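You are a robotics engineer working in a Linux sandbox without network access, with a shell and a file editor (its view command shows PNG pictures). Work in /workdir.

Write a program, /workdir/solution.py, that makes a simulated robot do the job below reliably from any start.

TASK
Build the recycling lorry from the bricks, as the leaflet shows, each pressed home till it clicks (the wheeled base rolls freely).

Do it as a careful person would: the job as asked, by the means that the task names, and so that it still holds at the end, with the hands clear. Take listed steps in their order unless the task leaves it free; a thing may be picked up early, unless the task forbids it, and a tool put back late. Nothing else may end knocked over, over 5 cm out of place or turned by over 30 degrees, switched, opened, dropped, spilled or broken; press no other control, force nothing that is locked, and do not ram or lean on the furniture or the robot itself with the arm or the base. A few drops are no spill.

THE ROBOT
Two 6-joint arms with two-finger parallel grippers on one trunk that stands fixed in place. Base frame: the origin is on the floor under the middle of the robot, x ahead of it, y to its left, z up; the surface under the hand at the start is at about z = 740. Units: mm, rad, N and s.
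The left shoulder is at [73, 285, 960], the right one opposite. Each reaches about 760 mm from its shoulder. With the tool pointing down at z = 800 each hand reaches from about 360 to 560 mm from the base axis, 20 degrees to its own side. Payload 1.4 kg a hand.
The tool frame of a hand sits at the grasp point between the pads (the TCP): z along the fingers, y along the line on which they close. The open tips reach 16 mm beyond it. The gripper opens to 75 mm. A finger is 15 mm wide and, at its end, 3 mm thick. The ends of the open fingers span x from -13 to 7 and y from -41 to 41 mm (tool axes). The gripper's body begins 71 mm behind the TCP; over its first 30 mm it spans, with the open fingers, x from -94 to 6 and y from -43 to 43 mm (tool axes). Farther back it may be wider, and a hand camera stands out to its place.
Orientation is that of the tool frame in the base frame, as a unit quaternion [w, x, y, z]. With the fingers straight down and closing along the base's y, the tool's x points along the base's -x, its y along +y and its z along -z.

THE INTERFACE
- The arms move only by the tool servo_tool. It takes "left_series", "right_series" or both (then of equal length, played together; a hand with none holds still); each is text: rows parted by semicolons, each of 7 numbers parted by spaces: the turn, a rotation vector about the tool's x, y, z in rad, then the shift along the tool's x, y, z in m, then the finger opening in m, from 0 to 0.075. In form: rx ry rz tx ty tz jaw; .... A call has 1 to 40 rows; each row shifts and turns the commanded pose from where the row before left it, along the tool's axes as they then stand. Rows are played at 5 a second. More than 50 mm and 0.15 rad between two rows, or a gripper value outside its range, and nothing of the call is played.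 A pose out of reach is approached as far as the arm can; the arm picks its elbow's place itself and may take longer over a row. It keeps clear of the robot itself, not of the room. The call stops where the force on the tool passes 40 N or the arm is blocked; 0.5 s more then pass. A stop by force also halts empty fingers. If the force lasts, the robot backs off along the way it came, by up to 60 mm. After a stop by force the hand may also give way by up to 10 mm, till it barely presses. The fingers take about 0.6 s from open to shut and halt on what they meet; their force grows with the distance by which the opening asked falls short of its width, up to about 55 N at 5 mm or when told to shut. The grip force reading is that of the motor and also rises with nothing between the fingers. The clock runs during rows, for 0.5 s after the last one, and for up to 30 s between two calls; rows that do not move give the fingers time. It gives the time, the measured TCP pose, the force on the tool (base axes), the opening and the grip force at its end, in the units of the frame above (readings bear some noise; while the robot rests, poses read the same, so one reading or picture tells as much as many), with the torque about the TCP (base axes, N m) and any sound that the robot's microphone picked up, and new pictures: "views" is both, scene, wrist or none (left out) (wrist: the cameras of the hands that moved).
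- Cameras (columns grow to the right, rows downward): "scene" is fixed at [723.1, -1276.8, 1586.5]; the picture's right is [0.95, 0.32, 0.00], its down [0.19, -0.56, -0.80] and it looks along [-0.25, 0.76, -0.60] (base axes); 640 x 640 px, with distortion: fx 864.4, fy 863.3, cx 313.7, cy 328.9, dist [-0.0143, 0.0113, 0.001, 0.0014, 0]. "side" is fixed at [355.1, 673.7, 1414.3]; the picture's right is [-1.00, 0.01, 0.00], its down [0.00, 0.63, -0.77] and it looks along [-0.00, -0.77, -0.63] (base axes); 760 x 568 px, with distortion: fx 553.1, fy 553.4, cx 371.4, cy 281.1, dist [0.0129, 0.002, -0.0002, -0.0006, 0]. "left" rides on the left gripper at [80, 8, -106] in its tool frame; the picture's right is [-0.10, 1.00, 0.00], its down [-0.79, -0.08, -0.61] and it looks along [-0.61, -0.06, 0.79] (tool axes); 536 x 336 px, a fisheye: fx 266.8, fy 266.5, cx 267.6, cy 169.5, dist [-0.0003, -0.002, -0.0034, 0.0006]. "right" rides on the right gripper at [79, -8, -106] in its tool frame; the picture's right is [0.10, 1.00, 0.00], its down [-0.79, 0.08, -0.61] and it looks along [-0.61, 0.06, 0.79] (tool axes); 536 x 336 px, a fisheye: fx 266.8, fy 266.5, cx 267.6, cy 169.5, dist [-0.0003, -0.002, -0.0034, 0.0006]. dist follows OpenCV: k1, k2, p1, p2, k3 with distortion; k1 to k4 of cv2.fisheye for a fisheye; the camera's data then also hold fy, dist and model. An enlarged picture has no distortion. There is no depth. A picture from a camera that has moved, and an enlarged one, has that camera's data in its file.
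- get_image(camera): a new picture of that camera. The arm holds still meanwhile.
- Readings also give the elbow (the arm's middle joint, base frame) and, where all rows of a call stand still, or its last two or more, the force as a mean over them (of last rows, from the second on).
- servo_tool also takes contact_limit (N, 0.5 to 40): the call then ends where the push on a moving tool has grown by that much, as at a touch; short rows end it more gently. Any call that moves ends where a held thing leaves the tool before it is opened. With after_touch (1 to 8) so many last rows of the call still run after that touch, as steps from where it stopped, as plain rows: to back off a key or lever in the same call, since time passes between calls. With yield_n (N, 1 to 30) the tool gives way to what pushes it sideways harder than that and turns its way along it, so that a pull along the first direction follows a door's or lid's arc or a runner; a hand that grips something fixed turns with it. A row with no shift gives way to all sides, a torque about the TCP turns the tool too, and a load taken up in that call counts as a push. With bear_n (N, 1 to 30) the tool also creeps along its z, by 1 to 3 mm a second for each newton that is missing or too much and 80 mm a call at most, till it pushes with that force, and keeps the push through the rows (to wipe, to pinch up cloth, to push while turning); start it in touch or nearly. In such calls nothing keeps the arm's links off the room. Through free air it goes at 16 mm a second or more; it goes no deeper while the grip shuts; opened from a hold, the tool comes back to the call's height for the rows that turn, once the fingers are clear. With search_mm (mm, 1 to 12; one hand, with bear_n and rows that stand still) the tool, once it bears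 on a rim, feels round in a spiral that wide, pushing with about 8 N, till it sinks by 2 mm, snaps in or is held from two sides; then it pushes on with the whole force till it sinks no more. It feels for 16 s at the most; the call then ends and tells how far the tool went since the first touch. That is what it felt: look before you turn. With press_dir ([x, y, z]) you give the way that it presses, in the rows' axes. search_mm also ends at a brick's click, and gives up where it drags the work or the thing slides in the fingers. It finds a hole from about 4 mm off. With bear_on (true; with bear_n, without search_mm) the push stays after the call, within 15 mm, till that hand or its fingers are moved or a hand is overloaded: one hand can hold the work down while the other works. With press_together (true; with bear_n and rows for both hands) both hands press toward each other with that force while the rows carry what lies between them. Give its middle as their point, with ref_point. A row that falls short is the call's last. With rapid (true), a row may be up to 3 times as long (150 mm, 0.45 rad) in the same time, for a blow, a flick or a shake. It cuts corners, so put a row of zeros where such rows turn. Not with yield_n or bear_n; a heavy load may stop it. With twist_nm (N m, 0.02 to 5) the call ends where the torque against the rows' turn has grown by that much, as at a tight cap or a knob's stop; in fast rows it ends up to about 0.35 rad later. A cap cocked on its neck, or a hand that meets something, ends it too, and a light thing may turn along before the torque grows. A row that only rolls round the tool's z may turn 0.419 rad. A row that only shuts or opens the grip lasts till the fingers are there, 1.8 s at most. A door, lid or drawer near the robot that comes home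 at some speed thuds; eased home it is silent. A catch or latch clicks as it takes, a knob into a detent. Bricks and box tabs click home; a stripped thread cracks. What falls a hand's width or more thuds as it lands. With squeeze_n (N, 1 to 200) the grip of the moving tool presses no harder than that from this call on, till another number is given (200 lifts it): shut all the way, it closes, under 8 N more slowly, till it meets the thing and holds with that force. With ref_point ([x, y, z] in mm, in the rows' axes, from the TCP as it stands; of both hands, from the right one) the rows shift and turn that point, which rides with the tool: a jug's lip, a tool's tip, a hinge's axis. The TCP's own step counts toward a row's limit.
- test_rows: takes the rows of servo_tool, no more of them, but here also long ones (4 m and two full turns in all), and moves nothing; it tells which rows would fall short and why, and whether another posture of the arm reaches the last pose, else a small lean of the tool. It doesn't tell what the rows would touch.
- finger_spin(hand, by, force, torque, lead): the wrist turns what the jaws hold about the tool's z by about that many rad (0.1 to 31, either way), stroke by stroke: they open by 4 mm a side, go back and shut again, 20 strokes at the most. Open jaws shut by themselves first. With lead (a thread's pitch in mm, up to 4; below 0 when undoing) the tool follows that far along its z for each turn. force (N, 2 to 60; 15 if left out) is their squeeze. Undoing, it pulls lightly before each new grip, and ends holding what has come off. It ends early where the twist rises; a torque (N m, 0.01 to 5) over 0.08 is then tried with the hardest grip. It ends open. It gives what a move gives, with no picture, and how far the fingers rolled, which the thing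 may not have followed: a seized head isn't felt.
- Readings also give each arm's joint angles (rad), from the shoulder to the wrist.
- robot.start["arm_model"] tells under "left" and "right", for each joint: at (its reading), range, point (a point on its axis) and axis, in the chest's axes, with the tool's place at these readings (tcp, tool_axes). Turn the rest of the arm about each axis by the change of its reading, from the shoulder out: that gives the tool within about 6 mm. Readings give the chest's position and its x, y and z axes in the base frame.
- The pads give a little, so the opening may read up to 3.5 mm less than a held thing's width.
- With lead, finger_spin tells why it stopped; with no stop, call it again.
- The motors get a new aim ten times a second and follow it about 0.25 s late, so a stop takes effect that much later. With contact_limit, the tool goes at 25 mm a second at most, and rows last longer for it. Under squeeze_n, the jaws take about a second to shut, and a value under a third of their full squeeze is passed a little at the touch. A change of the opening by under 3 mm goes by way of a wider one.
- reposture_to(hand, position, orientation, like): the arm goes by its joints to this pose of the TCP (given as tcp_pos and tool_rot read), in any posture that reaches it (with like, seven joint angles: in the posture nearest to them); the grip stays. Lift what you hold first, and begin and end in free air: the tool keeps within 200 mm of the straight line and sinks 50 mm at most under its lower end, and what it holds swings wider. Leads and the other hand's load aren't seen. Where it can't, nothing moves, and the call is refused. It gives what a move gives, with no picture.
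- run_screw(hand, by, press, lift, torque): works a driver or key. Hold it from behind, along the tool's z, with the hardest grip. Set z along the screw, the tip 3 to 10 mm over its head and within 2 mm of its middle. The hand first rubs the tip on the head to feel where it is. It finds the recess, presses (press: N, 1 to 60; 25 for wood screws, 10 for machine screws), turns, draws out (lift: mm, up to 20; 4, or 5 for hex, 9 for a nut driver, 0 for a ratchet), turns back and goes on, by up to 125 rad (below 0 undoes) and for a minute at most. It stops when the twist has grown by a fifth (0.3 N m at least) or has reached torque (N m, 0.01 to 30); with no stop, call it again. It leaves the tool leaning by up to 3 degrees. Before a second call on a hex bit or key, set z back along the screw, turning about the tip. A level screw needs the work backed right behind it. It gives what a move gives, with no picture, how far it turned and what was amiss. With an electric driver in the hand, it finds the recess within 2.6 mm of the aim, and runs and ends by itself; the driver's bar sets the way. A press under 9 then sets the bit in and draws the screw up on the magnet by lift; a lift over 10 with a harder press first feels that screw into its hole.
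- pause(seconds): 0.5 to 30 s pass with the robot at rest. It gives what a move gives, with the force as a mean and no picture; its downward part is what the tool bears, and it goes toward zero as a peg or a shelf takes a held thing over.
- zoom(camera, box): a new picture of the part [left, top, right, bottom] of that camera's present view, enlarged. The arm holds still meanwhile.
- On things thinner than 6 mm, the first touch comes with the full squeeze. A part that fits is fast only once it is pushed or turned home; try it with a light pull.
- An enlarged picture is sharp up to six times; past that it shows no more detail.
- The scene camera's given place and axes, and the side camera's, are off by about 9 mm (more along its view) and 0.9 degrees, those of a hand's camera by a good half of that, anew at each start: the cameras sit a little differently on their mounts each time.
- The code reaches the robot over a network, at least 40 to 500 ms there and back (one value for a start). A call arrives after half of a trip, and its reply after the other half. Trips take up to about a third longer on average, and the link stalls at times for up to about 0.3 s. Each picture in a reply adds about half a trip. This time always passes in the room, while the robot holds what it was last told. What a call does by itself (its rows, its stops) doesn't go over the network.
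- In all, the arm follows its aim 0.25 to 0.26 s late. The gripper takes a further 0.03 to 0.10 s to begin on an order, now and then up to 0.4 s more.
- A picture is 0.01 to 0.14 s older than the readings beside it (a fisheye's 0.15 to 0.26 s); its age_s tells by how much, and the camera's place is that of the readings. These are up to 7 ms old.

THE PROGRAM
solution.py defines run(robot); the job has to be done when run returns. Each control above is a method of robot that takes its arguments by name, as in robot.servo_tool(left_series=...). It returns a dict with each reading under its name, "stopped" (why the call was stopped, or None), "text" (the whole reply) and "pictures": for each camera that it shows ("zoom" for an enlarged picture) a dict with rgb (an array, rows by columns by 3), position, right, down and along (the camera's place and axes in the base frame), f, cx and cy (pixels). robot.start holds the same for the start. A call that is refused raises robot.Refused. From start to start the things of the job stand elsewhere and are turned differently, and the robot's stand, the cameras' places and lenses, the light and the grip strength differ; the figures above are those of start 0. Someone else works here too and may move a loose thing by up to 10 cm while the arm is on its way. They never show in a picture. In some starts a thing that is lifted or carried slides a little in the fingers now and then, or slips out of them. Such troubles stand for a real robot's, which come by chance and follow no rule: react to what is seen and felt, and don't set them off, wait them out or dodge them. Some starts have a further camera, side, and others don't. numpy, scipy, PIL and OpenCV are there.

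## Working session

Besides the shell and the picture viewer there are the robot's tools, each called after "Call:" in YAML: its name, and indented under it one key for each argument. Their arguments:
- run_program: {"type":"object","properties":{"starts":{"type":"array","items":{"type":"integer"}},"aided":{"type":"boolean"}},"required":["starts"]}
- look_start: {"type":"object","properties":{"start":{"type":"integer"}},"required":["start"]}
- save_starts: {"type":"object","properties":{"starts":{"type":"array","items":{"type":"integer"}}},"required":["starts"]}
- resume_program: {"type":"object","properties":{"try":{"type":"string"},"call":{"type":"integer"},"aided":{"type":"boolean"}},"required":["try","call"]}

Start 0 reads:
clock: 0.0
left_tcp_pos: [271.3, -7.4, 985.0]
left_tool_rot: [-0.002, 0.004, 1.0, -0.006]
left_contact_force: [0.1, 0.5, -0.4]
left_torque: [-0.03, -0.02, -0.02]
left_opening: 74.9
left_finger_force: 0.1
left_joint angles: [0.874, 0.508, 0.0, 1.166, 1.461, 1.56, 0.867]
left_elbow: [155.0, 186.1, 1191.0]
right_tcp_pos: [272.4, -285.5, 1032.5]
right_tool_rot: [0.003, -0.002, 1.0, 0.004]
right_contact_force: [0.7, 0.2, 1.1]
right_torque: [0.02, -0.03, 0.01]
right_opening: 74.9
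right_finger_force: 0.2
right_joint angles: [0.052, -0.045, 0.0, 1.66, 1.52, 1.562, 0.049]
right_elbow: [68.1, -300.1, 1224.1]
chest position: [0.1, -0.2, 960.1]
chest axes: [[1.0, 0.0004, 0.0], [-0.0004, 1.0, 0.0], [0.0, 0.0, 1.0]]
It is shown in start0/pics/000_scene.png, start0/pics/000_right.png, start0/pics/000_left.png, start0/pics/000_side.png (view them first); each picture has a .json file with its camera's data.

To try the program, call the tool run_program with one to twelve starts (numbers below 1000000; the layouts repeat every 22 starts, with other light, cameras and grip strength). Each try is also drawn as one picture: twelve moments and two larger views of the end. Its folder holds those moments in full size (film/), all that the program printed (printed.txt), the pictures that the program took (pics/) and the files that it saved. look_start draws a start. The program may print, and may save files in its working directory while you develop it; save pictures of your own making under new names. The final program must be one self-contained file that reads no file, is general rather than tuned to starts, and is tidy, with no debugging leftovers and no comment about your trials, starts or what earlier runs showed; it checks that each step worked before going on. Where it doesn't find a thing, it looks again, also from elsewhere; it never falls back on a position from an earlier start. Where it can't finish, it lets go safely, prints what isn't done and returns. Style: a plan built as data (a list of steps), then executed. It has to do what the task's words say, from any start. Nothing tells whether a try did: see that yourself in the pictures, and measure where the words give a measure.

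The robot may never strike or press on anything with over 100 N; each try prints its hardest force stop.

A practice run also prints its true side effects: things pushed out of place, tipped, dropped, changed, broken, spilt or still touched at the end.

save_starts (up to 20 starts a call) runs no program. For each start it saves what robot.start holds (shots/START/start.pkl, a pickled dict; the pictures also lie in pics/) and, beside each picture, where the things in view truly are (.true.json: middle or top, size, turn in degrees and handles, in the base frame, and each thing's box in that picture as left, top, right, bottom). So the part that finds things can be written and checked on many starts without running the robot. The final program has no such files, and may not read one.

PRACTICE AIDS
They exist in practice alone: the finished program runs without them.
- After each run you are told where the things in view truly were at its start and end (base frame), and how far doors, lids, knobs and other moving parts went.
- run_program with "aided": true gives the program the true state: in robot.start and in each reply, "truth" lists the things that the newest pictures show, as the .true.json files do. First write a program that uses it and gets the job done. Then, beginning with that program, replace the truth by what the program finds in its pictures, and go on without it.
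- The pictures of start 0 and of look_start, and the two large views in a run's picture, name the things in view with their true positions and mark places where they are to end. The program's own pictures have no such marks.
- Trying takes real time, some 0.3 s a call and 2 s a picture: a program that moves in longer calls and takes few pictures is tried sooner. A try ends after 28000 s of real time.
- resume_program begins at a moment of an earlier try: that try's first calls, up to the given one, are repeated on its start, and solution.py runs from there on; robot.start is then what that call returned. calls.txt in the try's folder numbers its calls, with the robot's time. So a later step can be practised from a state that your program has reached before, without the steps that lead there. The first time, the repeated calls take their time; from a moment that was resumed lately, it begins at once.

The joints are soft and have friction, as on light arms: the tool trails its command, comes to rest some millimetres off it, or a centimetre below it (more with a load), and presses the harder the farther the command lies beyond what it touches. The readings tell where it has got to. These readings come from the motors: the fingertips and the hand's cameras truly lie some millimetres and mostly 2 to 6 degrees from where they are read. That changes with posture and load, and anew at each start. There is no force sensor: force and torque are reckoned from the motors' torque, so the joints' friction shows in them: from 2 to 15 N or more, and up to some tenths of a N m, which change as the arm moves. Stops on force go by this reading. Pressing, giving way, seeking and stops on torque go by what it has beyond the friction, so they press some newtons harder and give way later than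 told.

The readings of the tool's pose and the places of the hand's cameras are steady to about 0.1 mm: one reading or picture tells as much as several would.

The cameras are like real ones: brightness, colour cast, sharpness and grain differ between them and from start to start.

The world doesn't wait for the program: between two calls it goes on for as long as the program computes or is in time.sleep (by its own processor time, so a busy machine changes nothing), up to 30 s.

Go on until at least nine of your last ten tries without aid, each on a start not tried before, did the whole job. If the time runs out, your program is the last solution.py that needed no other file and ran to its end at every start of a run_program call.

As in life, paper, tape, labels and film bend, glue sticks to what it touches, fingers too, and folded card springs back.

```bash
cd /workdir; ls -laR . | head -60; nproc; free -g; python3 --version; pip list 2>/dev/null
```

```text
.:
total 16
drwxr-xr-x  4 agent agent 4096 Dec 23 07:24 .
drwxr-xr-x 22 root  root  4096 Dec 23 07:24 ..
drwxr-xr-x  2 agent agent 4096 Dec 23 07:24 pics
drwxr-xr-x  3 agent agent 4096 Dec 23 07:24 start0

./pics:
total 8
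drwxr-xr-x 2 agent agent 4096 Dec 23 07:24 .
drwxr-xr-x 4 agent agent 4096 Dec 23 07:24 ..

./start0:
total 12
drwxr-xr-x 3 agent agent 4096 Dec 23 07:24 .
drwxr-xr-x 4 agent agent 4096 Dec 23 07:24 ..
drwxr-xr-x 2 agent agent 4096 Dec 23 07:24 pics

./start0/pics:
total 1748
drwxr-xr-x 2 agent agent   4096 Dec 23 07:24 .
drwxr-xr-x 3 agent agent   4096 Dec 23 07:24 ..
-rw-r--r-- 1 agent agent    272 Jan  1  1970 000_left.json
-rw-r--r-- 1 agent agent 261193 Jan  1  1970 000_left.png
-rw-r--r-- 1 agent agent    272 Jan  1  1970 000_right.json
-rw-r--r-- 1 agent agent 276700 Jan  1  1970 000_right.png
-rw-r--r-- 1 agent agent    273 Jan  1  1970 000_scene.json
-rw-r--r-- 1 agent agent 544556 Jan  1  1970 000_scene.png
-rw-r--r-- 1 agent agent    270 Jan  1  1970 000_side.json
-rw-r--r-- 1 agent agent 676184 Jan  1  1970 000_side.png
2
               total        used        free      shared  buff/cache   available
Mem:               3           0           3           0           0           3
Swap:              0           0           0
Python 3.13.15
```

View /workdir/start0/pics/000_scene.png

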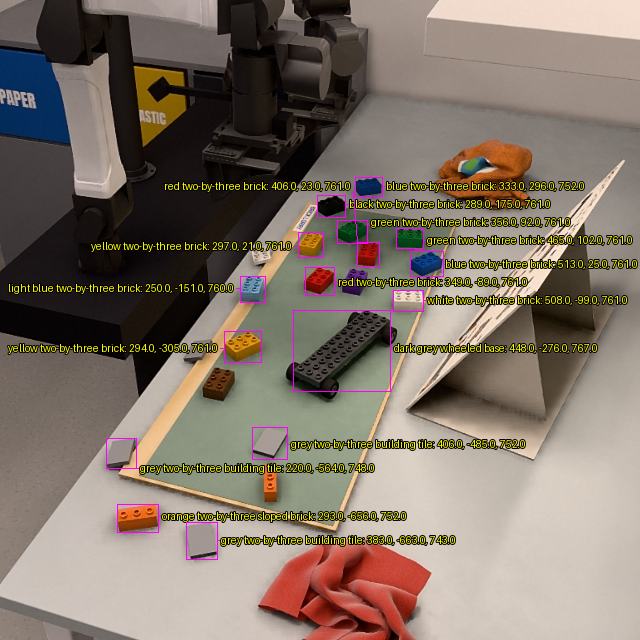

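View /workdir/start0/pics/000_right.png

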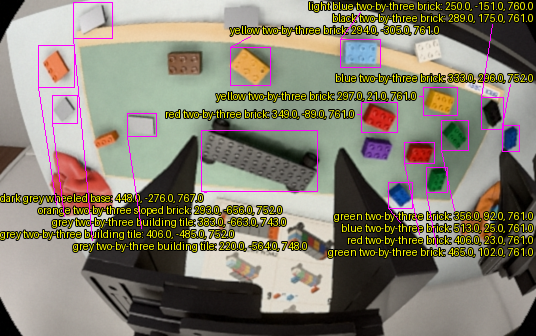

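View /workdir/start0/pics/000_left.png

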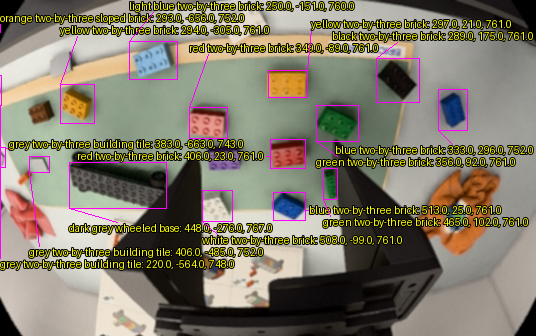

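View /workdir/start0/pics/000_side.png

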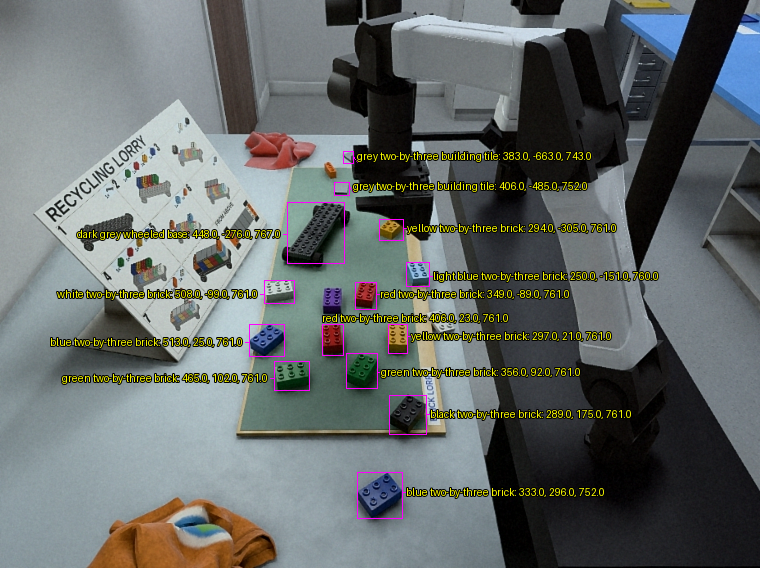

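Call:
save_starts:
  starts: [0,1,2,3,4,5,6,7,8,9,10]

```text
shots/0: start.pkl, pics/000_scene.true.json, pics/000_right.true.json, pics/000_left.true.json, pics/000_side.true.json
shots/1: start.pkl, pics/000_scene.true.json, pics/000_right.true.json, pics/000_left.true.json, pics/000_side.true.json
shots/2: start.pkl, pics/000_scene.true.json, pics/000_right.true.json, pics/000_left.true.json, pics/000_side.true.json
shots/3: start.pkl, pics/000_scene.true.json, pics/000_right.true.json, pics/000_left.true.json, pics/000_side.true.json
shots/4: start.pkl, pics/000_scene.true.json, pics/000_right.true.json, pics/000_left.true.json, pics/000_side.true.json
shots/5: start.pkl, pics/000_scene.true.json, pics/000_right.true.json, pics/000_left.true.json, pics/000_side.true.json
shots/6: start.pkl, pics/000_scene.true.json, pics/000_right.true.json, pics/000_left.true.json, pics/000_side.true.json
shots/7: start.pkl, pics/000_scene.true.json, pics/000_right.true.json, pics/000_left.true.json, pics/000_side.true.json
shots/8: start.pkl, pics/000_scene.true.json, pics/000_right.true.json, pics/000_left.true.json, pics/000_side.true.json
shots/9: start.pkl, pics/000_scene.true.json, pics/000_right.true.json, pics/000_left.true.json, pics/000_side.true.json
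shots/10: start.pkl, pics/000_scene.true.json, pics/000_right.true.json, pics/000_left.true.json, pics/000_side.true.json
```

Call:
save_starts:
  starts: [11,12,13,14,15,16,17,18,19,20,21]

```text
shots/11: start.pkl, pics/000_scene.true.json, pics/000_right.true.json, pics/000_left.true.json, pics/000_side.true.json
shots/12: start.pkl, pics/000_scene.true.json, pics/000_right.true.json, pics/000_left.true.json, pics/000_side.true.json
shots/13: start.pkl, pics/000_scene.true.json, pics/000_right.true.json, pics/000_left.true.json, pics/000_side.true.json
shots/14: start.pkl, pics/000_scene.true.json, pics/000_right.true.json, pics/000_left.true.json, pics/000_side.true.json
shots/15: start.pkl, pics/000_scene.true.json, pics/000_right.true.json, pics/000_left.true.json, pics/000_side.true.json
shots/16: start.pkl, pics/000_scene.true.json, pics/000_right.true.json, pics/000_left.true.json, pics/000_side.true.json
shots/17: start.pkl, pics/000_scene.true.json, pics/000_right.true.json, pics/000_left.true.json, pics/000_side.true.json
shots/18: start.pkl, pics/000_scene.true.json, pics/000_right.true.json, pics/000_left.true.json, pics/000_side.true.json
shots/19: start.pkl, pics/000_scene.true.json, pics/000_right.true.json, pics/000_left.true.json, pics/000_side.true.json
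shots/20: start.pkl, pics/000_scene.true.json, pics/000_right.true.json, pics/000_left.true.json, pics/000_side.true.json
shots/21: start.pkl, pics/000_scene.true.json, pics/000_right.true.json, pics/000_left.true.json, pics/000_side.true.json
```

```bash
cd /workdir; ls shots/*; ls shots/0/pics; python3 -c "
import json
d=json.load(open('shots/0/pics/000_scene.true.json'))
print(type(d))
for t in (d if isinstance(d,list) else d.items()): print(t)
"; python3 -c "
import pickle
d=pickle.load(open('shots/0/start.pkl','rb'))
for k,v in d.items():
    if k!='pictures': print(k, ':', v)
for k,v in d['pictures'].items(): print(k, {a:(b if a!='rgb' else b.shape) for a,b in v.items()})
"
```

```text
shots/0:
pics
start.pkl

shots/1:
pics
start.pkl

shots/10:
pics
start.pkl

shots/11:
pics
start.pkl

shots/12:
pics
start.pkl

shots/13:
pics
start.pkl

shots/14:
pics
start.pkl

shots/15:
pics
start.pkl

shots/16:
pics
start.pkl

shots/17:
pics
start.pkl

shots/18:
pics
start.pkl

shots/19:
pics
start.pkl

shots/2:
pics
start.pkl

shots/20:
pics
start.pkl

shots/21:
pics
start.pkl

shots/3:
pics
start.pkl

shots/4:
pics
start.pkl

shots/5:
pics
start.pkl

shots/6:
pics
start.pkl

shots/7:
pics
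start.pkl

shots/8:
pics
start.pkl

shots/9:
pics
start.pkl
000_left.json
000_left.png
000_left.true.json
000_right.json
000_right.png
000_right.true.json
000_scene.json
000_scene.png
000_scene.true.json
000_side.json
000_side.png
000_side.true.json
<class 'dict'>
('time_s', 0.0)
('things', [{'name': 'dark grey wheeled base', 'centre': [448.0, -276.0, 767.0], 'size': [192.0, 74.0, 36.0], 'yaw': -108.0, 'tilt': 0, 'foot_top_z': [749.0, 785.0], 'box': [293, 310, 390, 391]}, {'name': 'blue two-by-three brick', 'centre': [333.0, 296.0, 752.0], 'size': [48.0, 32.0, 23.0], 'yaw': 35.0, 'tilt': 0, 'foot_top_z': [740.0, 763.0], 'box': [355, 177, 382, 196]}, {'name': 'yellow two-by-three brick', 'centre': [294.0, -305.0, 761.0], 'size': [48.0, 32.0, 23.0], 'yaw': -124.0, 'tilt': 0, 'foot_top_z': [749.0, 772.0], 'box': [224, 331, 261, 362]}, {'name': 'red two-by-three brick', 'centre': [349.0, -89.0, 761.0], 'size': [48.0, 32.0, 23.0], 'yaw': 79.0, 'tilt': 0, 'foot_top_z': [749.0, 772.0], 'box': [305, 267, 334, 295]}, {'name': 'green two-by-three brick', 'centre': [356.0, 92.0, 761.0], 'size': [48.0, 32.0, 23.0], 'yaw': -116.0, 'tilt': 0, 'foot_top_z': [749.0, 772.0], 'box': [337, 220, 367, 243]}, {'name': 'black two-by-three brick', 'centre': [289.0, 175.0, 761.0], 'size': [48.0, 32.0, 23.0], 'yaw': 54.0, 'tilt': 0, 'foot_top_z': [749.0, 772.0], 'box': [317, 195, 345, 217]}, {'name': 'white two-by-three brick', 'centre': [508.0, -99.0, 761.0], 'size': [48.0, 32.0, 23.0], 'yaw': 15.0, 'tilt': 0, 'foot_top_z': [749.0, 772.0], 'box': [393, 290, 423, 311]}, {'name': 'blue two-by-three brick', 'centre': [513.0, 25.0, 761.0], 'size': [48.0, 32.0, 23.0], 'yaw': 54.0, 'tilt': 0, 'foot_top_z': [749.0, 772.0], 'box': [410, 251, 443, 276]}, {'name': 'yellow two-by-three brick', 'centre': [297.0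, 21.0, 761.0], 'size': [48.0, 32.0, 23.0], 'yaw': -91.0, 'tilt': 0, 'foot_top_z': [749.0, 772.0], 'box': [298, 232, 323, 257]}, {'name': 'red two-by-three brick', 'centre': [406.0, 23.0, 761.0], 'size': [48.0, 32.0, 23.0], 'yaw': 96.0, 'tilt': 0, 'foot_top_z': [749.0, 772.0], 'box': [357, 242, 379, 266]}, {'name': 'green two-by-three brick', 'centre': [465.0, 102.0, 761.0], 'size': [48.0, 32.0, 23.0], 'yaw': -166.0, 'tilt': 0, 'foot_top_z': [749.0, 772.0], 'box': [396, 228, 423, 248]}, {'name': 'orange two-by-three sloped brick', 'centre': [293.0, -656.0, 752.0], 'size': [32.0, 48.0, 23.0], 'yaw': 120.0, 'tilt': 0, 'foot_top_z': [740.0, 763.0], 'box': [117, 504, 158, 532]}, {'name': 'light blue two-by-three brick', 'centre': [250.0, -151.0, 760.0], 'size': [48.0, 32.0, 23.0], 'yaw': -80.0, 'tilt': 2, 'foot_top_z': [748.0, 773.0], 'box': [240, 276, 265, 302]}, {'name': 'grey two-by-three building tile', 'centre': [383.0, -663.0, 743.0], 'size': [48.0, 32.0, 6.0], 'yaw': -58.0, 'tilt': 0, 'foot_top_z': [740.0, 746.0], 'box': [186, 522, 217, 559]}, {'name': 'grey two-by-three building tile', 'centre': [406.0, -485.0, 752.0], 'size': [48.0, 32.0, 6.0], 'yaw': 87.0, 'tilt': 0, 'foot_top_z': [749.0, 755.0], 'box': [252, 427, 287, 459]}, {'name': 'grey two-by-three building tile', 'centre': [220.0, -564.0, 748.0], 'size': [48.0, 32.0, 6.0], 'yaw': 108.0, 'tilt': 12, 'foot_top_z': [740.0, 756.0], 'box': [106, 438, 136, 468]}])
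stopped : None
text : clock: 0.0
left_tcp_pos: [271.3, -7.4, 985.0]
left_tool_rot: [-0.002, 0.004, 1.0, -0.006]
left_contact_force: [0.1, 0.5, -0.4]
left_torque: [-0.03, -0.02, -0.02]
left_opening: 74.9
left_finger_force: 0.1
left_joint angles: [0.874, 0.508, 0.0, 1.166, 1.461, 1.56, 0.867]
left_elbow: [155.0, 186.1, 1191.0]
right_tcp_pos: [272.4, -285.5, 1032.5]
right_tool_rot: [0.003, -0.002, 1.0, 0.004]
right_contact_force: [0.7, 0.2, 1.1]
right_torque: [0.02, -0.03, 0.01]
right_opening: 74.9
right_finger_force: 0.2
right_joint angles: [0.052, -0.045, 0.0, 1.66, 1.52, 1.562, 0.049]
right_elbow: [68.1, -300.1, 1224.1]
chest position: [0.1, -0.2, 960.1]
chest axes: [[1.0, 0.0004, 0.0], [-0.0004, 1.0, 0.0], [0.0, 0.0, 1.0]]
clock : 0.0
left_tcp_pos : [271.3, -7.4, 985.0]
left_tool_rot : [-0.002, 0.004, 1.0, -0.006]
left_contact_force : [0.1, 0.5, -0.4]
left_torque : [-0.03, -0.02, -0.02]
left_opening : 74.9
left_finger_force : 0.1
left_joint angles : [0.874, 0.508, 0.0, 1.166, 1.461, 1.56, 0.867]
left_elbow : [155.0, 186.1, 1191.0]
right_tcp_pos : [272.4, -285.5, 1032.5]
right_tool_rot : [0.003, -0.002, 1.0, 0.004]
right_contact_force : [0.7, 0.2, 1.1]
right_torque : [0.02, -0.03, 0.01]
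right_opening : 74.9
right_finger_force : 0.2
right_joint angles : [0.052, -0.045, 0.0, 1.66, 1.52, 1.562, 0.049]
right_elbow : [68.1, -300.1, 1224.1]
chest position : [0.1, -0.2, 960.1]
chest axes : [[1.0, 0.0004, 0.0], [-0.0004, 1.0, 0.0], [0.0, 0.0, 1.0]]
arm_model : {'left': {'at': [0.87424, 0.50754, 0.0, 1.16623, 1.46084, 1.56067, 0.86708], 'range': [[-2.58309, 3.01942], [-1.53589, 2.05949], [0.0, 0.0], [0.03491, 3.05433], [-1.53589, 1.53589], [0.03491, 3.10669], [-2.05949, 2.05949]], 'point': [[60.0, 300.0, -40.9], [72.8, 284.6, 0.0], [72.8, 284.6, 0.0], [155.1, 186.2, 230.7], [315.5, -5.4, 265.2], [341.2, -36.1, 191.5], [315.7, -6.2, 155.9]], 'axis': [[0.0, 0.0, -1.0], [0.767, 0.6416, 0.0], [0.0, 0.0, 0.0], [0.767, 0.6416, 0.0], [0.767, 0.6416, 0.0], [0.6416, -0.767, 0.007], [0.0033, 0.0118, 0.9999]], 'slides': [False, False, False, False, False, False, False], 'tcp': [271.3, -7.5, 25.1], 'tool_axes': [[-1.0, 0.0072, 0.0032], [0.0071, 0.9999, -0.0118], [-0.0033, -0.0118, -0.9999]]}, 'right': {'at': [0.05184, -0.04608, 0.0, 1.65998, 1.52088, 1.56294, 0.04957], 'range': [[-2.58309, 3.01942], [-1.53589, 2.05949], [0.0, 0.0], [0.03491, 3.05433], [-1.53589, 1.53589], [0.03491, 3.10669], [-2.05949, 2.05949]], 'point': [[60.0, -300.0, -40.9], [80.0, -298.9, 0.0], [80.0, -298.9, 0.0], [67.8, -299.6, 263.7], [314.9, -286.8, 313.1], [354.8, -284.7, 239.4], [315.6, -286.5, 203.8]], 'axis': [[0.0, 0.0, 1.0], [-0.0518, 0.9987, 0.0], [0.0, 0.0, 0.0], [-0.0518, 0.9987, 0.0], [-0.0518, 0.9987, 0.0], [-0.9986, -0.0518, -0.0068], [0.0064, 0.0083, -0.9999]], 'slides': [False, False, False, False, False, False, False], 'tcp': [272.4, -285.5, 72.5], 'tool_axes': [[-1.0, -0.0023, -0.0064], [-0.0023, 1.0, 0.0083], [0.0064, 0.0083, -0.9999]]}}
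scene {'position': array([  723.1, -1276.8,  1586.5]), 'right': array([0.9484, 0.3171, 0.    ]), 'down': array([ 0.1887, -0.5646, -0.8035]), 'along': array([-0.2548,  0.762 , -0.5953]), 'f': 864.4, 'cx': 313.7, 'cy': 328.9, 'fy': 863.3, 'dist': array([-0.0143,  0.0113,  0.001 ,  0.0014,  0.    ]), 'model': 'radial', 'age_s': 0.044, 'rgb': (640, 640, 3)}
right {'position': array([ 192.4, -294.6, 1138.4]), 'right': array([-0.0993,  0.995 ,  0.0075]), 'down': array([0.783 , 0.0735, 0.6177]), 'along': array([ 0.6141,  0.0672, -0.7864]), 'f': 266.8, 'cx': 267.6, 'cy': 169.5, 'fy': 266.5, 'dist': array([-0.0003, -0.002 , -0.0034,  0.0006]), 'model': 'fisheye', 'age_s': 0.219, 'rgb': (336, 536, 3)}
left {'position': array([ 192.5,    2.7, 1091.6]), 'right': array([ 0.1051,  0.9944, -0.0123]), 'down': array([ 0.7885, -0.0758,  0.6104]), 'along': array([ 0.606 , -0.0738, -0.7921]), 'f': 266.8, 'cx': 267.6, 'cy': 169.5, 'fy': 266.5, 'dist': array([-0.0003, -0.002 , -0.0034,  0.0006]), 'model': 'fisheye', 'age_s': 0.174, 'rgb': (336, 536, 3)}
side {'position': array([ 355.1,  673.7, 1414.3]), 'right': array([-1.    ,  0.0064,  0.    ]), 'down': array([ 0.004 ,  0.6338, -0.7735]), 'along': array([-0.0049, -0.7735, -0.6338]), 'f': 553.1, 'cx': 371.4, 'cy': 281.1, 'fy': 553.4, 'dist': array([ 0.0129,  0.002 , -0.0002, -0.0006,  0.    ]), 'model': 'radial', 'age_s': 0.035, 'rgb': (568, 760, 3)}
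```

```bash
cd /workdir; mkdir -p v; cat > mont.py <<'EOF'
import sys, numpy as np, cv2
def mont(files, cols, out, scale=1.0, labels=None):
    ims=[]
    for i,f in enumerate(files):
        im=cv2.imread(f) if isinstance(f,str) else f
        if im is None: im=np.zeros((100,100,3),np.uint8)
        if scale!=1: im=cv2.resize(im,None,fx=scale,fy=scale,interpolation=cv2.INTER_AREA if scale<1 else cv2.INTER_CUBIC)
        im=im.copy()
        if labels: cv2.putText(im,str(labels[i]),(4,18),0,0.6,(0,255,255),2)
        ims.append(im)
    h=max(i.shape[0] for i in ims); w=max(i.shape[1] for i in ims)
    rows=(len(ims)+cols-1)//cols
    M=np.zeros((rows*h,cols*w,3),np.uint8)
    for k,im in enumerate(ims):
        r,c=divmod(k,cols); M[r*h:r*h+im.shape[0],c*w:c*w+im.shape[1]]=im
    cv2.imwrite(out,M)
EOF
python3 -c "
from mont import *
mont([f'shots/{i}/pics/000_scene.png' for i in range(0,6)],3,'v/a.png',1,list(range(6)))
mont([f'shots/{i}/pics/000_scene.png' for i in range(6,22)],4,'v/b.png',0.7,list(range(6,22)))
"
python3 - <<'EOF'
import json,glob,pickle
for s in range(22):
    th={}
    for f in glob.glob(f'/workdir/shots/{s}/pics/*.true.json'):
        for t in json.load(open(f))['things']:
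            th[(t['name'],tuple(t['centre']))]=t
    d=pickle.load(open(f'/workdir/shots/{s}/start.pkl','rb'))
    print('---',s,list(d['pictures']), d['left_tcp_pos'], d['right_tcp_pos'], d['chest position'])
    print('; '.join(f"{t['name'].replace('two-by-three ','').replace('building ','').replace(' brick','')} {[int(x) for x in t['centre']]} y{int(t['yaw'])}"+(f" T{t['tilt']}" if t['tilt'] else '') for k,t in sorted(th.items())))
EOF
```

```text
--- 0 ['scene', 'right', 'left', 'side'] [271.3, -7.4, 985.0] [272.4, -285.5, 1032.5] [0.1, -0.2, 960.1]
black [289, 175, 761] y54; blue [333, 296, 752] y35; blue [513, 25, 761] y54; dark grey wheeled base [448, -276, 767] y-108; green [356, 92, 761] y-116; green [465, 102, 761] y-166; grey tile [220, -564, 748] y108 T12; grey tile [383, -663, 743] y-58; grey tile [406, -485, 752] y87; light blue [250, -151, 760] y-80 T2; orange sloped [293, -656, 752] y120; red [349, -89, 761] y79; red [406, 23, 761] y96; white [508, -99, 761] y15; yellow [294, -305, 761] y-124; yellow [297, 21, 761] y-91
--- 1 ['scene', 'right', 'left', 'side'] [315.8, 115.1, 983.1] [327.8, -219.7, 983.1] [-0.0, -0.1, 960.0]
black [495, 253, 752] y101; blue [377, 263, 752] y-157; blue [590, 25, 761] y77; dark grey wheeled base [389, -266, 763] y-100 T7; green [375, -80, 758] y-20 T13; green [615, 136, 761] y8; grey tile [404, -585, 752] y2 T2; grey tile [449, -535, 752] y4; grey tile [603, -609, 749] y-38 T13; light blue [522, 170, 761] y-144; orange sloped [465, -613, 757] y24 T12; red [544, -154, 761] y137; red [598, -479, 761] y-99; white [671, -41, 761] y-126; yellow [492, 95, 761] y-12; yellow [631, -379, 761] y-52
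--- 2 ['scene', 'right', 'left', 'side'] [273.6, 11.7, 984.4] [307.3, -300.8, 982.9] [0.1, 0.1, 960.0]
black [477, 160, 761] y-179; blue [552, 129, 761] y-6; blue [553, 71, 761] y-69; dark grey wheeled base [524, -271, 767] y-110; green [274, 86, 757] y-63 T14; green [299, -93, 760] y136 T2; grey tile [329, -589, 752] y21 T1; grey tile [332, -667, 743] y27; grey tile [510, -468, 752] y87; light blue [550, -124, 761] y160; orange sloped [514, -413, 761] y-85; red [279, -338, 758] y-20 T15; red [309, -219, 761] y-86 T3; white [296, 198, 760] y57 T5; yellow [362, -311, 761] y56; yellow [543, -17, 761] y-87
--- 3 ['scene', 'right', 'left', 'side'] [296.6, 149.5, 983.2] [263.6, -466.8, 986.1] [-0.1, -0.1, 960.0]
black [642, 117, 761] y100; blue [406, 72, 760] y112 T2; blue [546, 252, 752] y-56; dark grey wheeled base [545, -173, 767] y1; green [439, -261, 761] y-22; green [581, 56, 761] y-168; grey tile [486, -533, 752] y-134; grey tile [628, -365, 752] y-111; grey tile [641, -440, 752] y-5; light blue [404, -146, 760] y-119 T2; orange sloped [554, -429, 761] y48; red [499, 98, 761] y162; red [511, -36, 761] y83; white [663, -4, 761] y3; yellow [392, 223, 752] y174; yellow [590, -570, 761] y104
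--- 4 ['scene', 'right', 'left', 'side'] [311.9, 120.6, 983.3] [268.8, -450.6, 1011.9] [-0.0, 0.0, 959.8]
black [493, 303, 752] y-178; blue [249, -247, 760] y-162 T2; blue [474, 23, 761] y118; dark grey wheeled base [441, -200, 767] y94; green [498, 223, 761] y-126; green [518, -41, 761] y-173; grey tile [216, -574, 743] y39; grey tile [254, -465, 752] y44 T2; grey tile [295, -591, 743] y28; light blue [305, -1, 761] y-161; orange sloped [216, -64, 756] y77 T10; red [220, 86, 756] y-90 T17; red [288, -157, 761] y117; white [284, 292, 752] y126; yellow [332, 121, 761] y32; yellow [428, -378, 761] y50
--- 5 ['scene', 'right', 'left', 'side'] [295.6, 155.1, 982.9] [304.3, -133.9, 983.0] [-0.0, -0.1, 960.0]
black [314, -95, 761] y159; blue [478, -100, 761] y-110; blue [570, 119, 761] y-51; dark grey wheeled base [500, -259, 767] y101; green [378, -35, 761] y88; green [451, 342, 752] y-163; grey tile [267, -344, 743] y95; grey tile [278, -251, 750] y168 T14; grey tile [388, -509, 749] y-85 T14; light blue [333, 363, 752] y130; orange sloped [384, 23, 761] y-77; red [269, -189, 757] y163 T11; red [556, 198, 761] y-123; white [260, 92, 752] y-85; yellow [327, 96, 761] y-61; yellow [549, -47, 761] y13
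--- 6 ['scene', 'right', 'left', 'side'] [271.2, 42.3, 984.1] [347.0, -245.5, 983.1] [0.1, -0.1, 960.2]
black [536, 190, 761] y-79; blue [366, -287, 761] y-42; blue [489, 257, 752] y-176; dark grey wheeled base [559, -264, 767] y95; green [319, -65, 757] y147 T11; green [581, -32, 761] y-42; grey tile [438, -684, 743] y-88; grey tile [541, -448, 752] y169; grey tile [543, -525, 752] y-24; light blue [406, 135, 761] y-154; orange sloped [463, -480, 761] y32; red [455, -238, 761] y-174; red [532, -582, 761] y-177; white [603, -99, 761] y91; yellow [313, -400, 755] y-105 T15; yellow [339, -210, 760] y159 T2
--- 7 ['scene', 'right', 'left', 'side'] [304.4, 133.9, 983.1] [276.8, -444.6, 1005.5] [-0.1, 0.0, 960.1]
black [658, 252, 761] y-58; blue [443, 223, 761] y-102; blue [646, 183, 761] y-42; dark grey wheeled base [563, -118, 767] y-165; green [365, -207, 756] y5 T11; green [423, -44, 761] y-6; grey tile [387, -430, 751] y172; grey tile [390, -501, 751] y32 T17; grey tile [626, -392, 752] y112; light blue [368, 189, 757] y-27 T11; orange sloped [564, -308, 761] y15; red [551, -233, 761] y37; red [560, 160, 761] y-109; white [417, 380, 752] y-34; yellow [414, -138, 761] y120; yellow [645, 106, 761] y-41
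--- 8 ['scene', 'right', 'left', 'side'] [331.3, 214.1, 981.6] [289.7, -418.9, 978.7] [-0.1, -0.1, 960.0]
black [427, 130, 761] y-122; blue [431, 32, 761] y5; blue [599, 178, 761] y-99; dark grey wheeled base [535, -172, 767] y-89; green [325, 68, 757] y113 T15; green [382, 269, 756] y-171 T17; grey tile [320, -329, 748] y65 T12; grey tile [368, -525, 752] y-56; grey tile [386, -209, 752] y148; light blue [624, 109, 761] y-40; orange sloped [556, -488, 761] y-77; red [557, -344, 761] y38; red [601, 27, 761] y-97; white [331, -97, 759] y148 T16; yellow [379, 339, 752] y-75; yellow [459, -565, 757] y-150 T12
--- 9 ['scene', 'right', 'left', 'side'] [260.3, 88.4, 1019.3] [239.4, -489.7, 981.1] [0.0, -0.0, 960.0]
black [435, -76, 761] y-175; blue [403, -19, 760] y-43 T2; blue [625, 41, 761] y-132; dark grey wheeled base [585, -222, 767] y-89; green [477, 86, 761] y-163; green [616, 206, 759] y90 T18; grey tile [370, -521, 748] y-23 T11; grey tile [380, -446, 750] y-55 T15; grey tile [566, -534, 752] y-139; light blue [378, 54, 758] y-119 T16; orange sloped [563, -455, 761] y-79; red [425, -143, 761] y-123; red [526, 255, 752] y-153; white [383, 208, 756] y41 T16; yellow [429, -236, 761] y-111; yellow [504, -247, 761] y-167
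--- 10 ['scene', 'right', 'left', 'side'] [263.8, 70.3, 1009.6] [302.1, -152.0, 1013.7] [0.0, 0.1, 959.9]
black [434, -75, 761] y102; blue [461, -164, 761] y102; blue [553, 213, 757] y20 T14; dark grey wheeled base [535, -222, 767] y-89; green [336, 260, 752] y171; green [435, 68, 761] y-36; grey tile [455, -378, 752] y143; grey tile [478, -456, 752] y-98; grey tile [580, -384, 752] y-172; light blue [319, 50, 757] y-31 T11; orange sloped [540, -458, 761] y134; red [326, -502, 758] y55 T14; red [394, -170, 761] y-52; white [318, -166, 757] y159 T11; yellow [314, -268, 756] y-67 T19; yellow [572, 30, 761] y-37
--- 11 ['scene', 'right', 'left', 'side'] [333.4, 214.0, 983.0] [284.7, -433.7, 980.4] [-0.1, -0.0, 960.0]
black [227, -78, 758] y-136 T14; blue [220, 17, 757] y-137 T11; blue [358, -40, 761] y-74; dark grey wheeled base [501, -162, 767] y94; green [407, 199, 761] y-88; green [470, 171, 761] y-147; grey tile [242, -519, 751] y-166 T2; grey tile [328, -436, 752] y76; grey tile [352, -193, 752] y49; light blue [252, 113, 760] y93 T2; orange sloped [471, -290, 761] y-89; red [225, -452, 757] y109 T15; red [386, 108, 761] y78; white [431, 285, 752] y143; yellow [309, 323, 752] y125; yellow [501, -28, 761] y167
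--- 12 ['scene', 'right', 'left', 'side'] [297.5, 147.7, 982.3] [296.0, -152.4, 981.4] [-0.1, -0.0, 960.0]
black [503, -9, 761] y-91; blue [380, 72, 761] y-98; blue [594, 50, 757] y90 T23; dark grey wheeled base [485, -172, 767] y-89; green [269, 80, 757] y9 T12; green [486, 202, 761] y-174; grey tile [275, -525, 749] y-70 T14; grey tile [288, -444, 751] y165 T2; grey tile [449, -390, 752] y97; light blue [318, 234, 761] y142 T1; orange sloped [394, -210, 761] y72; red [313, -189, 761] y51 T2; red [420, 265, 757] y33 T12; white [551, 231, 761] y-41; yellow [268, -73, 757] y-46 T11; yellow [464, -302, 761] y175
--- 13 ['scene', 'right', 'left', 'side'] [286.0, 172.0, 1026.2] [305.8, -131.2, 982.0] [-0.0, -0.0, 960.0]
black [588, 262, 761] y-25; blue [320, 177, 756] y88 T18; blue [522, 175, 761] y-172; dark grey wheeled base [535, -122, 767] y-89; green [316, 298, 756] y120 T11; green [648, 15, 756] y90 T18; grey tile [352, -53, 752] y22 T2; grey tile [386, -228, 752] y97; grey tile [539, -483, 752] y36; light blue [600, 85, 761] y-109; orange sloped [522, -285, 761] y-178; red [311, 28, 756] y177 T10; red [495, 343, 752] y29; white [546, 106, 761] y95; yellow [390, 127, 761] y71; yellow [445, -51, 761] y-155
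--- 14 ['scene', 'right', 'left', 'side'] [322.1, 228.6, 981.3] [283.9, -432.4, 980.5] [0.1, -0.1, 960.1]
black [220, 289, 756] y-109 T16; blue [351, 150, 761] y128; blue [513, 225, 761] y-177; dark grey wheeled base [435, -122, 767] y-89; green [220, 174, 757] y-61 T12; green [383, 280, 761] y-168; grey tile [243, -411, 751] y-93; grey tile [250, -228, 752] y-9 T2; grey tile [360, -519, 743] y-178; light blue [285, 227, 761] y-83; orange sloped [292, -537, 752] y-99; red [247, -97, 760] y-50 T2; red [269, 83, 761] y-138; white [526, -26, 761] y12; yellow [443, -329, 761] y22; yellow [488, 90, 761] y-43
--- 15 ['scene', 'right', 'left', 'side'] [309.8, 125.6, 982.6] [293.4, -159.1, 1017.0] [-0.2, 0.1, 959.9]
black [477, -8, 761] y34; blue [430, -137, 761] y-26; blue [619, 118, 761] y-146; dark grey wheeled base [589, -122, 767] y-91; green [359, 81, 760] y171 T2; green [493, 219, 757] y42 T11; grey tile [331, -568, 749] y125 T13; grey tile [438, -573, 752] y-8; grey tile [548, -396, 752] y-144; light blue [622, 43, 761] y-157; orange sloped [452, -512, 761] y-174; red [394, -269, 761] y94; red [399, -70, 761] y174; white [321, -130, 756] y-141 T9; yellow [380, -201, 761] y-161; yellow [484, 61, 761] y73
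--- 16 ['scene', 'right', 'left', 'side'] [298.3, 147.9, 983.4] [259.0, -467.1, 981.1] [-0.2, 0.1, 960.0]
black [548, 37, 761] y38; blue [303, -195, 760] y-136 T2; blue [558, -27, 761] y-90; dark grey wheeled base [530, -207, 767] y87; green [379, -77, 761] y-77; green [521, 148, 761] y128; grey tile [438, -219, 752] y35; grey tile [478, -345, 752] y108; grey tile [497, -605, 743] y-137; light blue [392, 57, 761] y-136; orange sloped [361, -487, 761] y2; red [289, -390, 760] y-85; red [301, 10, 760] y51 T2; white [280, 281, 752] y-180; yellow [345, 205, 761] y-41; yellow [487, -462, 761] y-171
--- 17 ['scene', 'right', 'left', 'side'] [263.4, 81.0, 983.3] [300.4, -256.0, 983.2] [-0.1, 0.2, 959.9]
black [316, 54, 761] y-62; blue [385, 139, 761] y-91; blue [544, -146, 761] y118; dark grey wheeled base [492, -295, 767] y-105; green [271, -143, 757] y29 T11; green [374, 255, 752] y-58; grey tile [279, -282, 750] y-37 T14; grey tile [283, -545, 751] y140 T16; grey tile [350, -303, 752] y47; light blue [284, 247, 752] y152; orange sloped [359, -124, 761] y47; red [345, -680, 752] y11; red [571, -81, 761] y175; white [557, 45, 761] y97; yellow [515, 162, 761] y-66; yellow [521, -516, 761] y-71
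--- 18 ['scene', 'right', 'left', 'side'] [311.8, 116.5, 983.5] [264.8, -459.5, 980.0] [-0.1, 0.1, 959.9]
black [441, 12, 761] y-81; blue [384, 346, 752] y-19; blue [607, 57, 761] y-35; dark grey wheeled base [585, -240, 767] y-110; green [372, 52, 761] y-125; green [509, 260, 761] y-135; grey tile [323, -202, 748] y105 T14; grey tile [452, -329, 752] y173; grey tile [507, -389, 752] y-76; light blue [580, 225, 761] y-47; orange sloped [346, -572, 752] y-155; red [370, -86, 761] y-7; red [386, -165, 761] y-2; white [476, -86, 761] y99; yellow [350, 126, 760] y-37 T2; yellow [547, -71, 761] y32
--- 19 ['scene', 'right', 'left', 'side'] [268.5, 51.7, 982.8] [329.2, -217.8, 982.5] [-0.1, 0.0, 960.0]
black [317, 276, 752] y-87; blue [440, 265, 756] y-176 T18; blue [569, -66, 761] y18; dark grey wheeled base [480, -194, 767] y95; green [382, 58, 761] y123; green [547, 74, 761] y126; grey tile [286, -417, 751] y137 T2; grey tile [287, -490, 751] y-104; grey tile [378, -467, 752] y-7; light blue [268, -87, 757] y156 T11; orange sloped [471, -439, 761] y-39; red [314, 37, 761] y-29; red [550, -338, 761] y67; white [331, 135, 761] y122; yellow [316, 203, 761] y-5; yellow [330, -183, 761] y27
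--- 20 ['scene', 'right', 'left', 'side'] [303.4, 250.4, 982.4] [293.3, -412.9, 980.4] [0.3, 0.1, 960.1]
black [368, 72, 761] y128; blue [455, 138, 761] y85; blue [621, 89, 761] y-110; dark grey wheeled base [503, -127, 767] y73; green [308, 210, 752] y93; green [471, 219, 761] y-125; grey tile [393, -123, 752] y75; grey tile [513, -442, 752] y86; grey tile [567, -315, 752] y62; light blue [389, 321, 756] y75 T11; orange sloped [464, -332, 761] y-53; red [308, -40, 752] y-67; red [579, -398, 761] y-86; white [609, 373, 752] y-17; yellow [321, 336, 752] y-106; yellow [372, -197, 761] y82
--- 21 ['scene', 'right', 'left', 'side'] [262.1, 83.8, 983.1] [290.3, -165.5, 1023.4] [-0.1, 0.3, 960.0]
black [420, -137, 761] y-165; blue [298, -173, 761] y-15; blue [457, 79, 761] y21; dark grey wheeled base [487, -296, 767] y-106; green [370, 184, 761] y-94; green [491, 171, 761] y-161; grey tile [276, -588, 752] y153; grey tile [340, -601, 751] y-92 T19; grey tile [485, -475, 752] y-74; light blue [224, 121, 758] y-164 T13; orange sloped [236, -359, 760] y-160; red [201, -211, 752] y-89; red [258, -505, 760] y46 T2; white [522, 3, 761] y29; yellow [317, 299, 752] y133; yellow [407, -528, 761] y-109
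```

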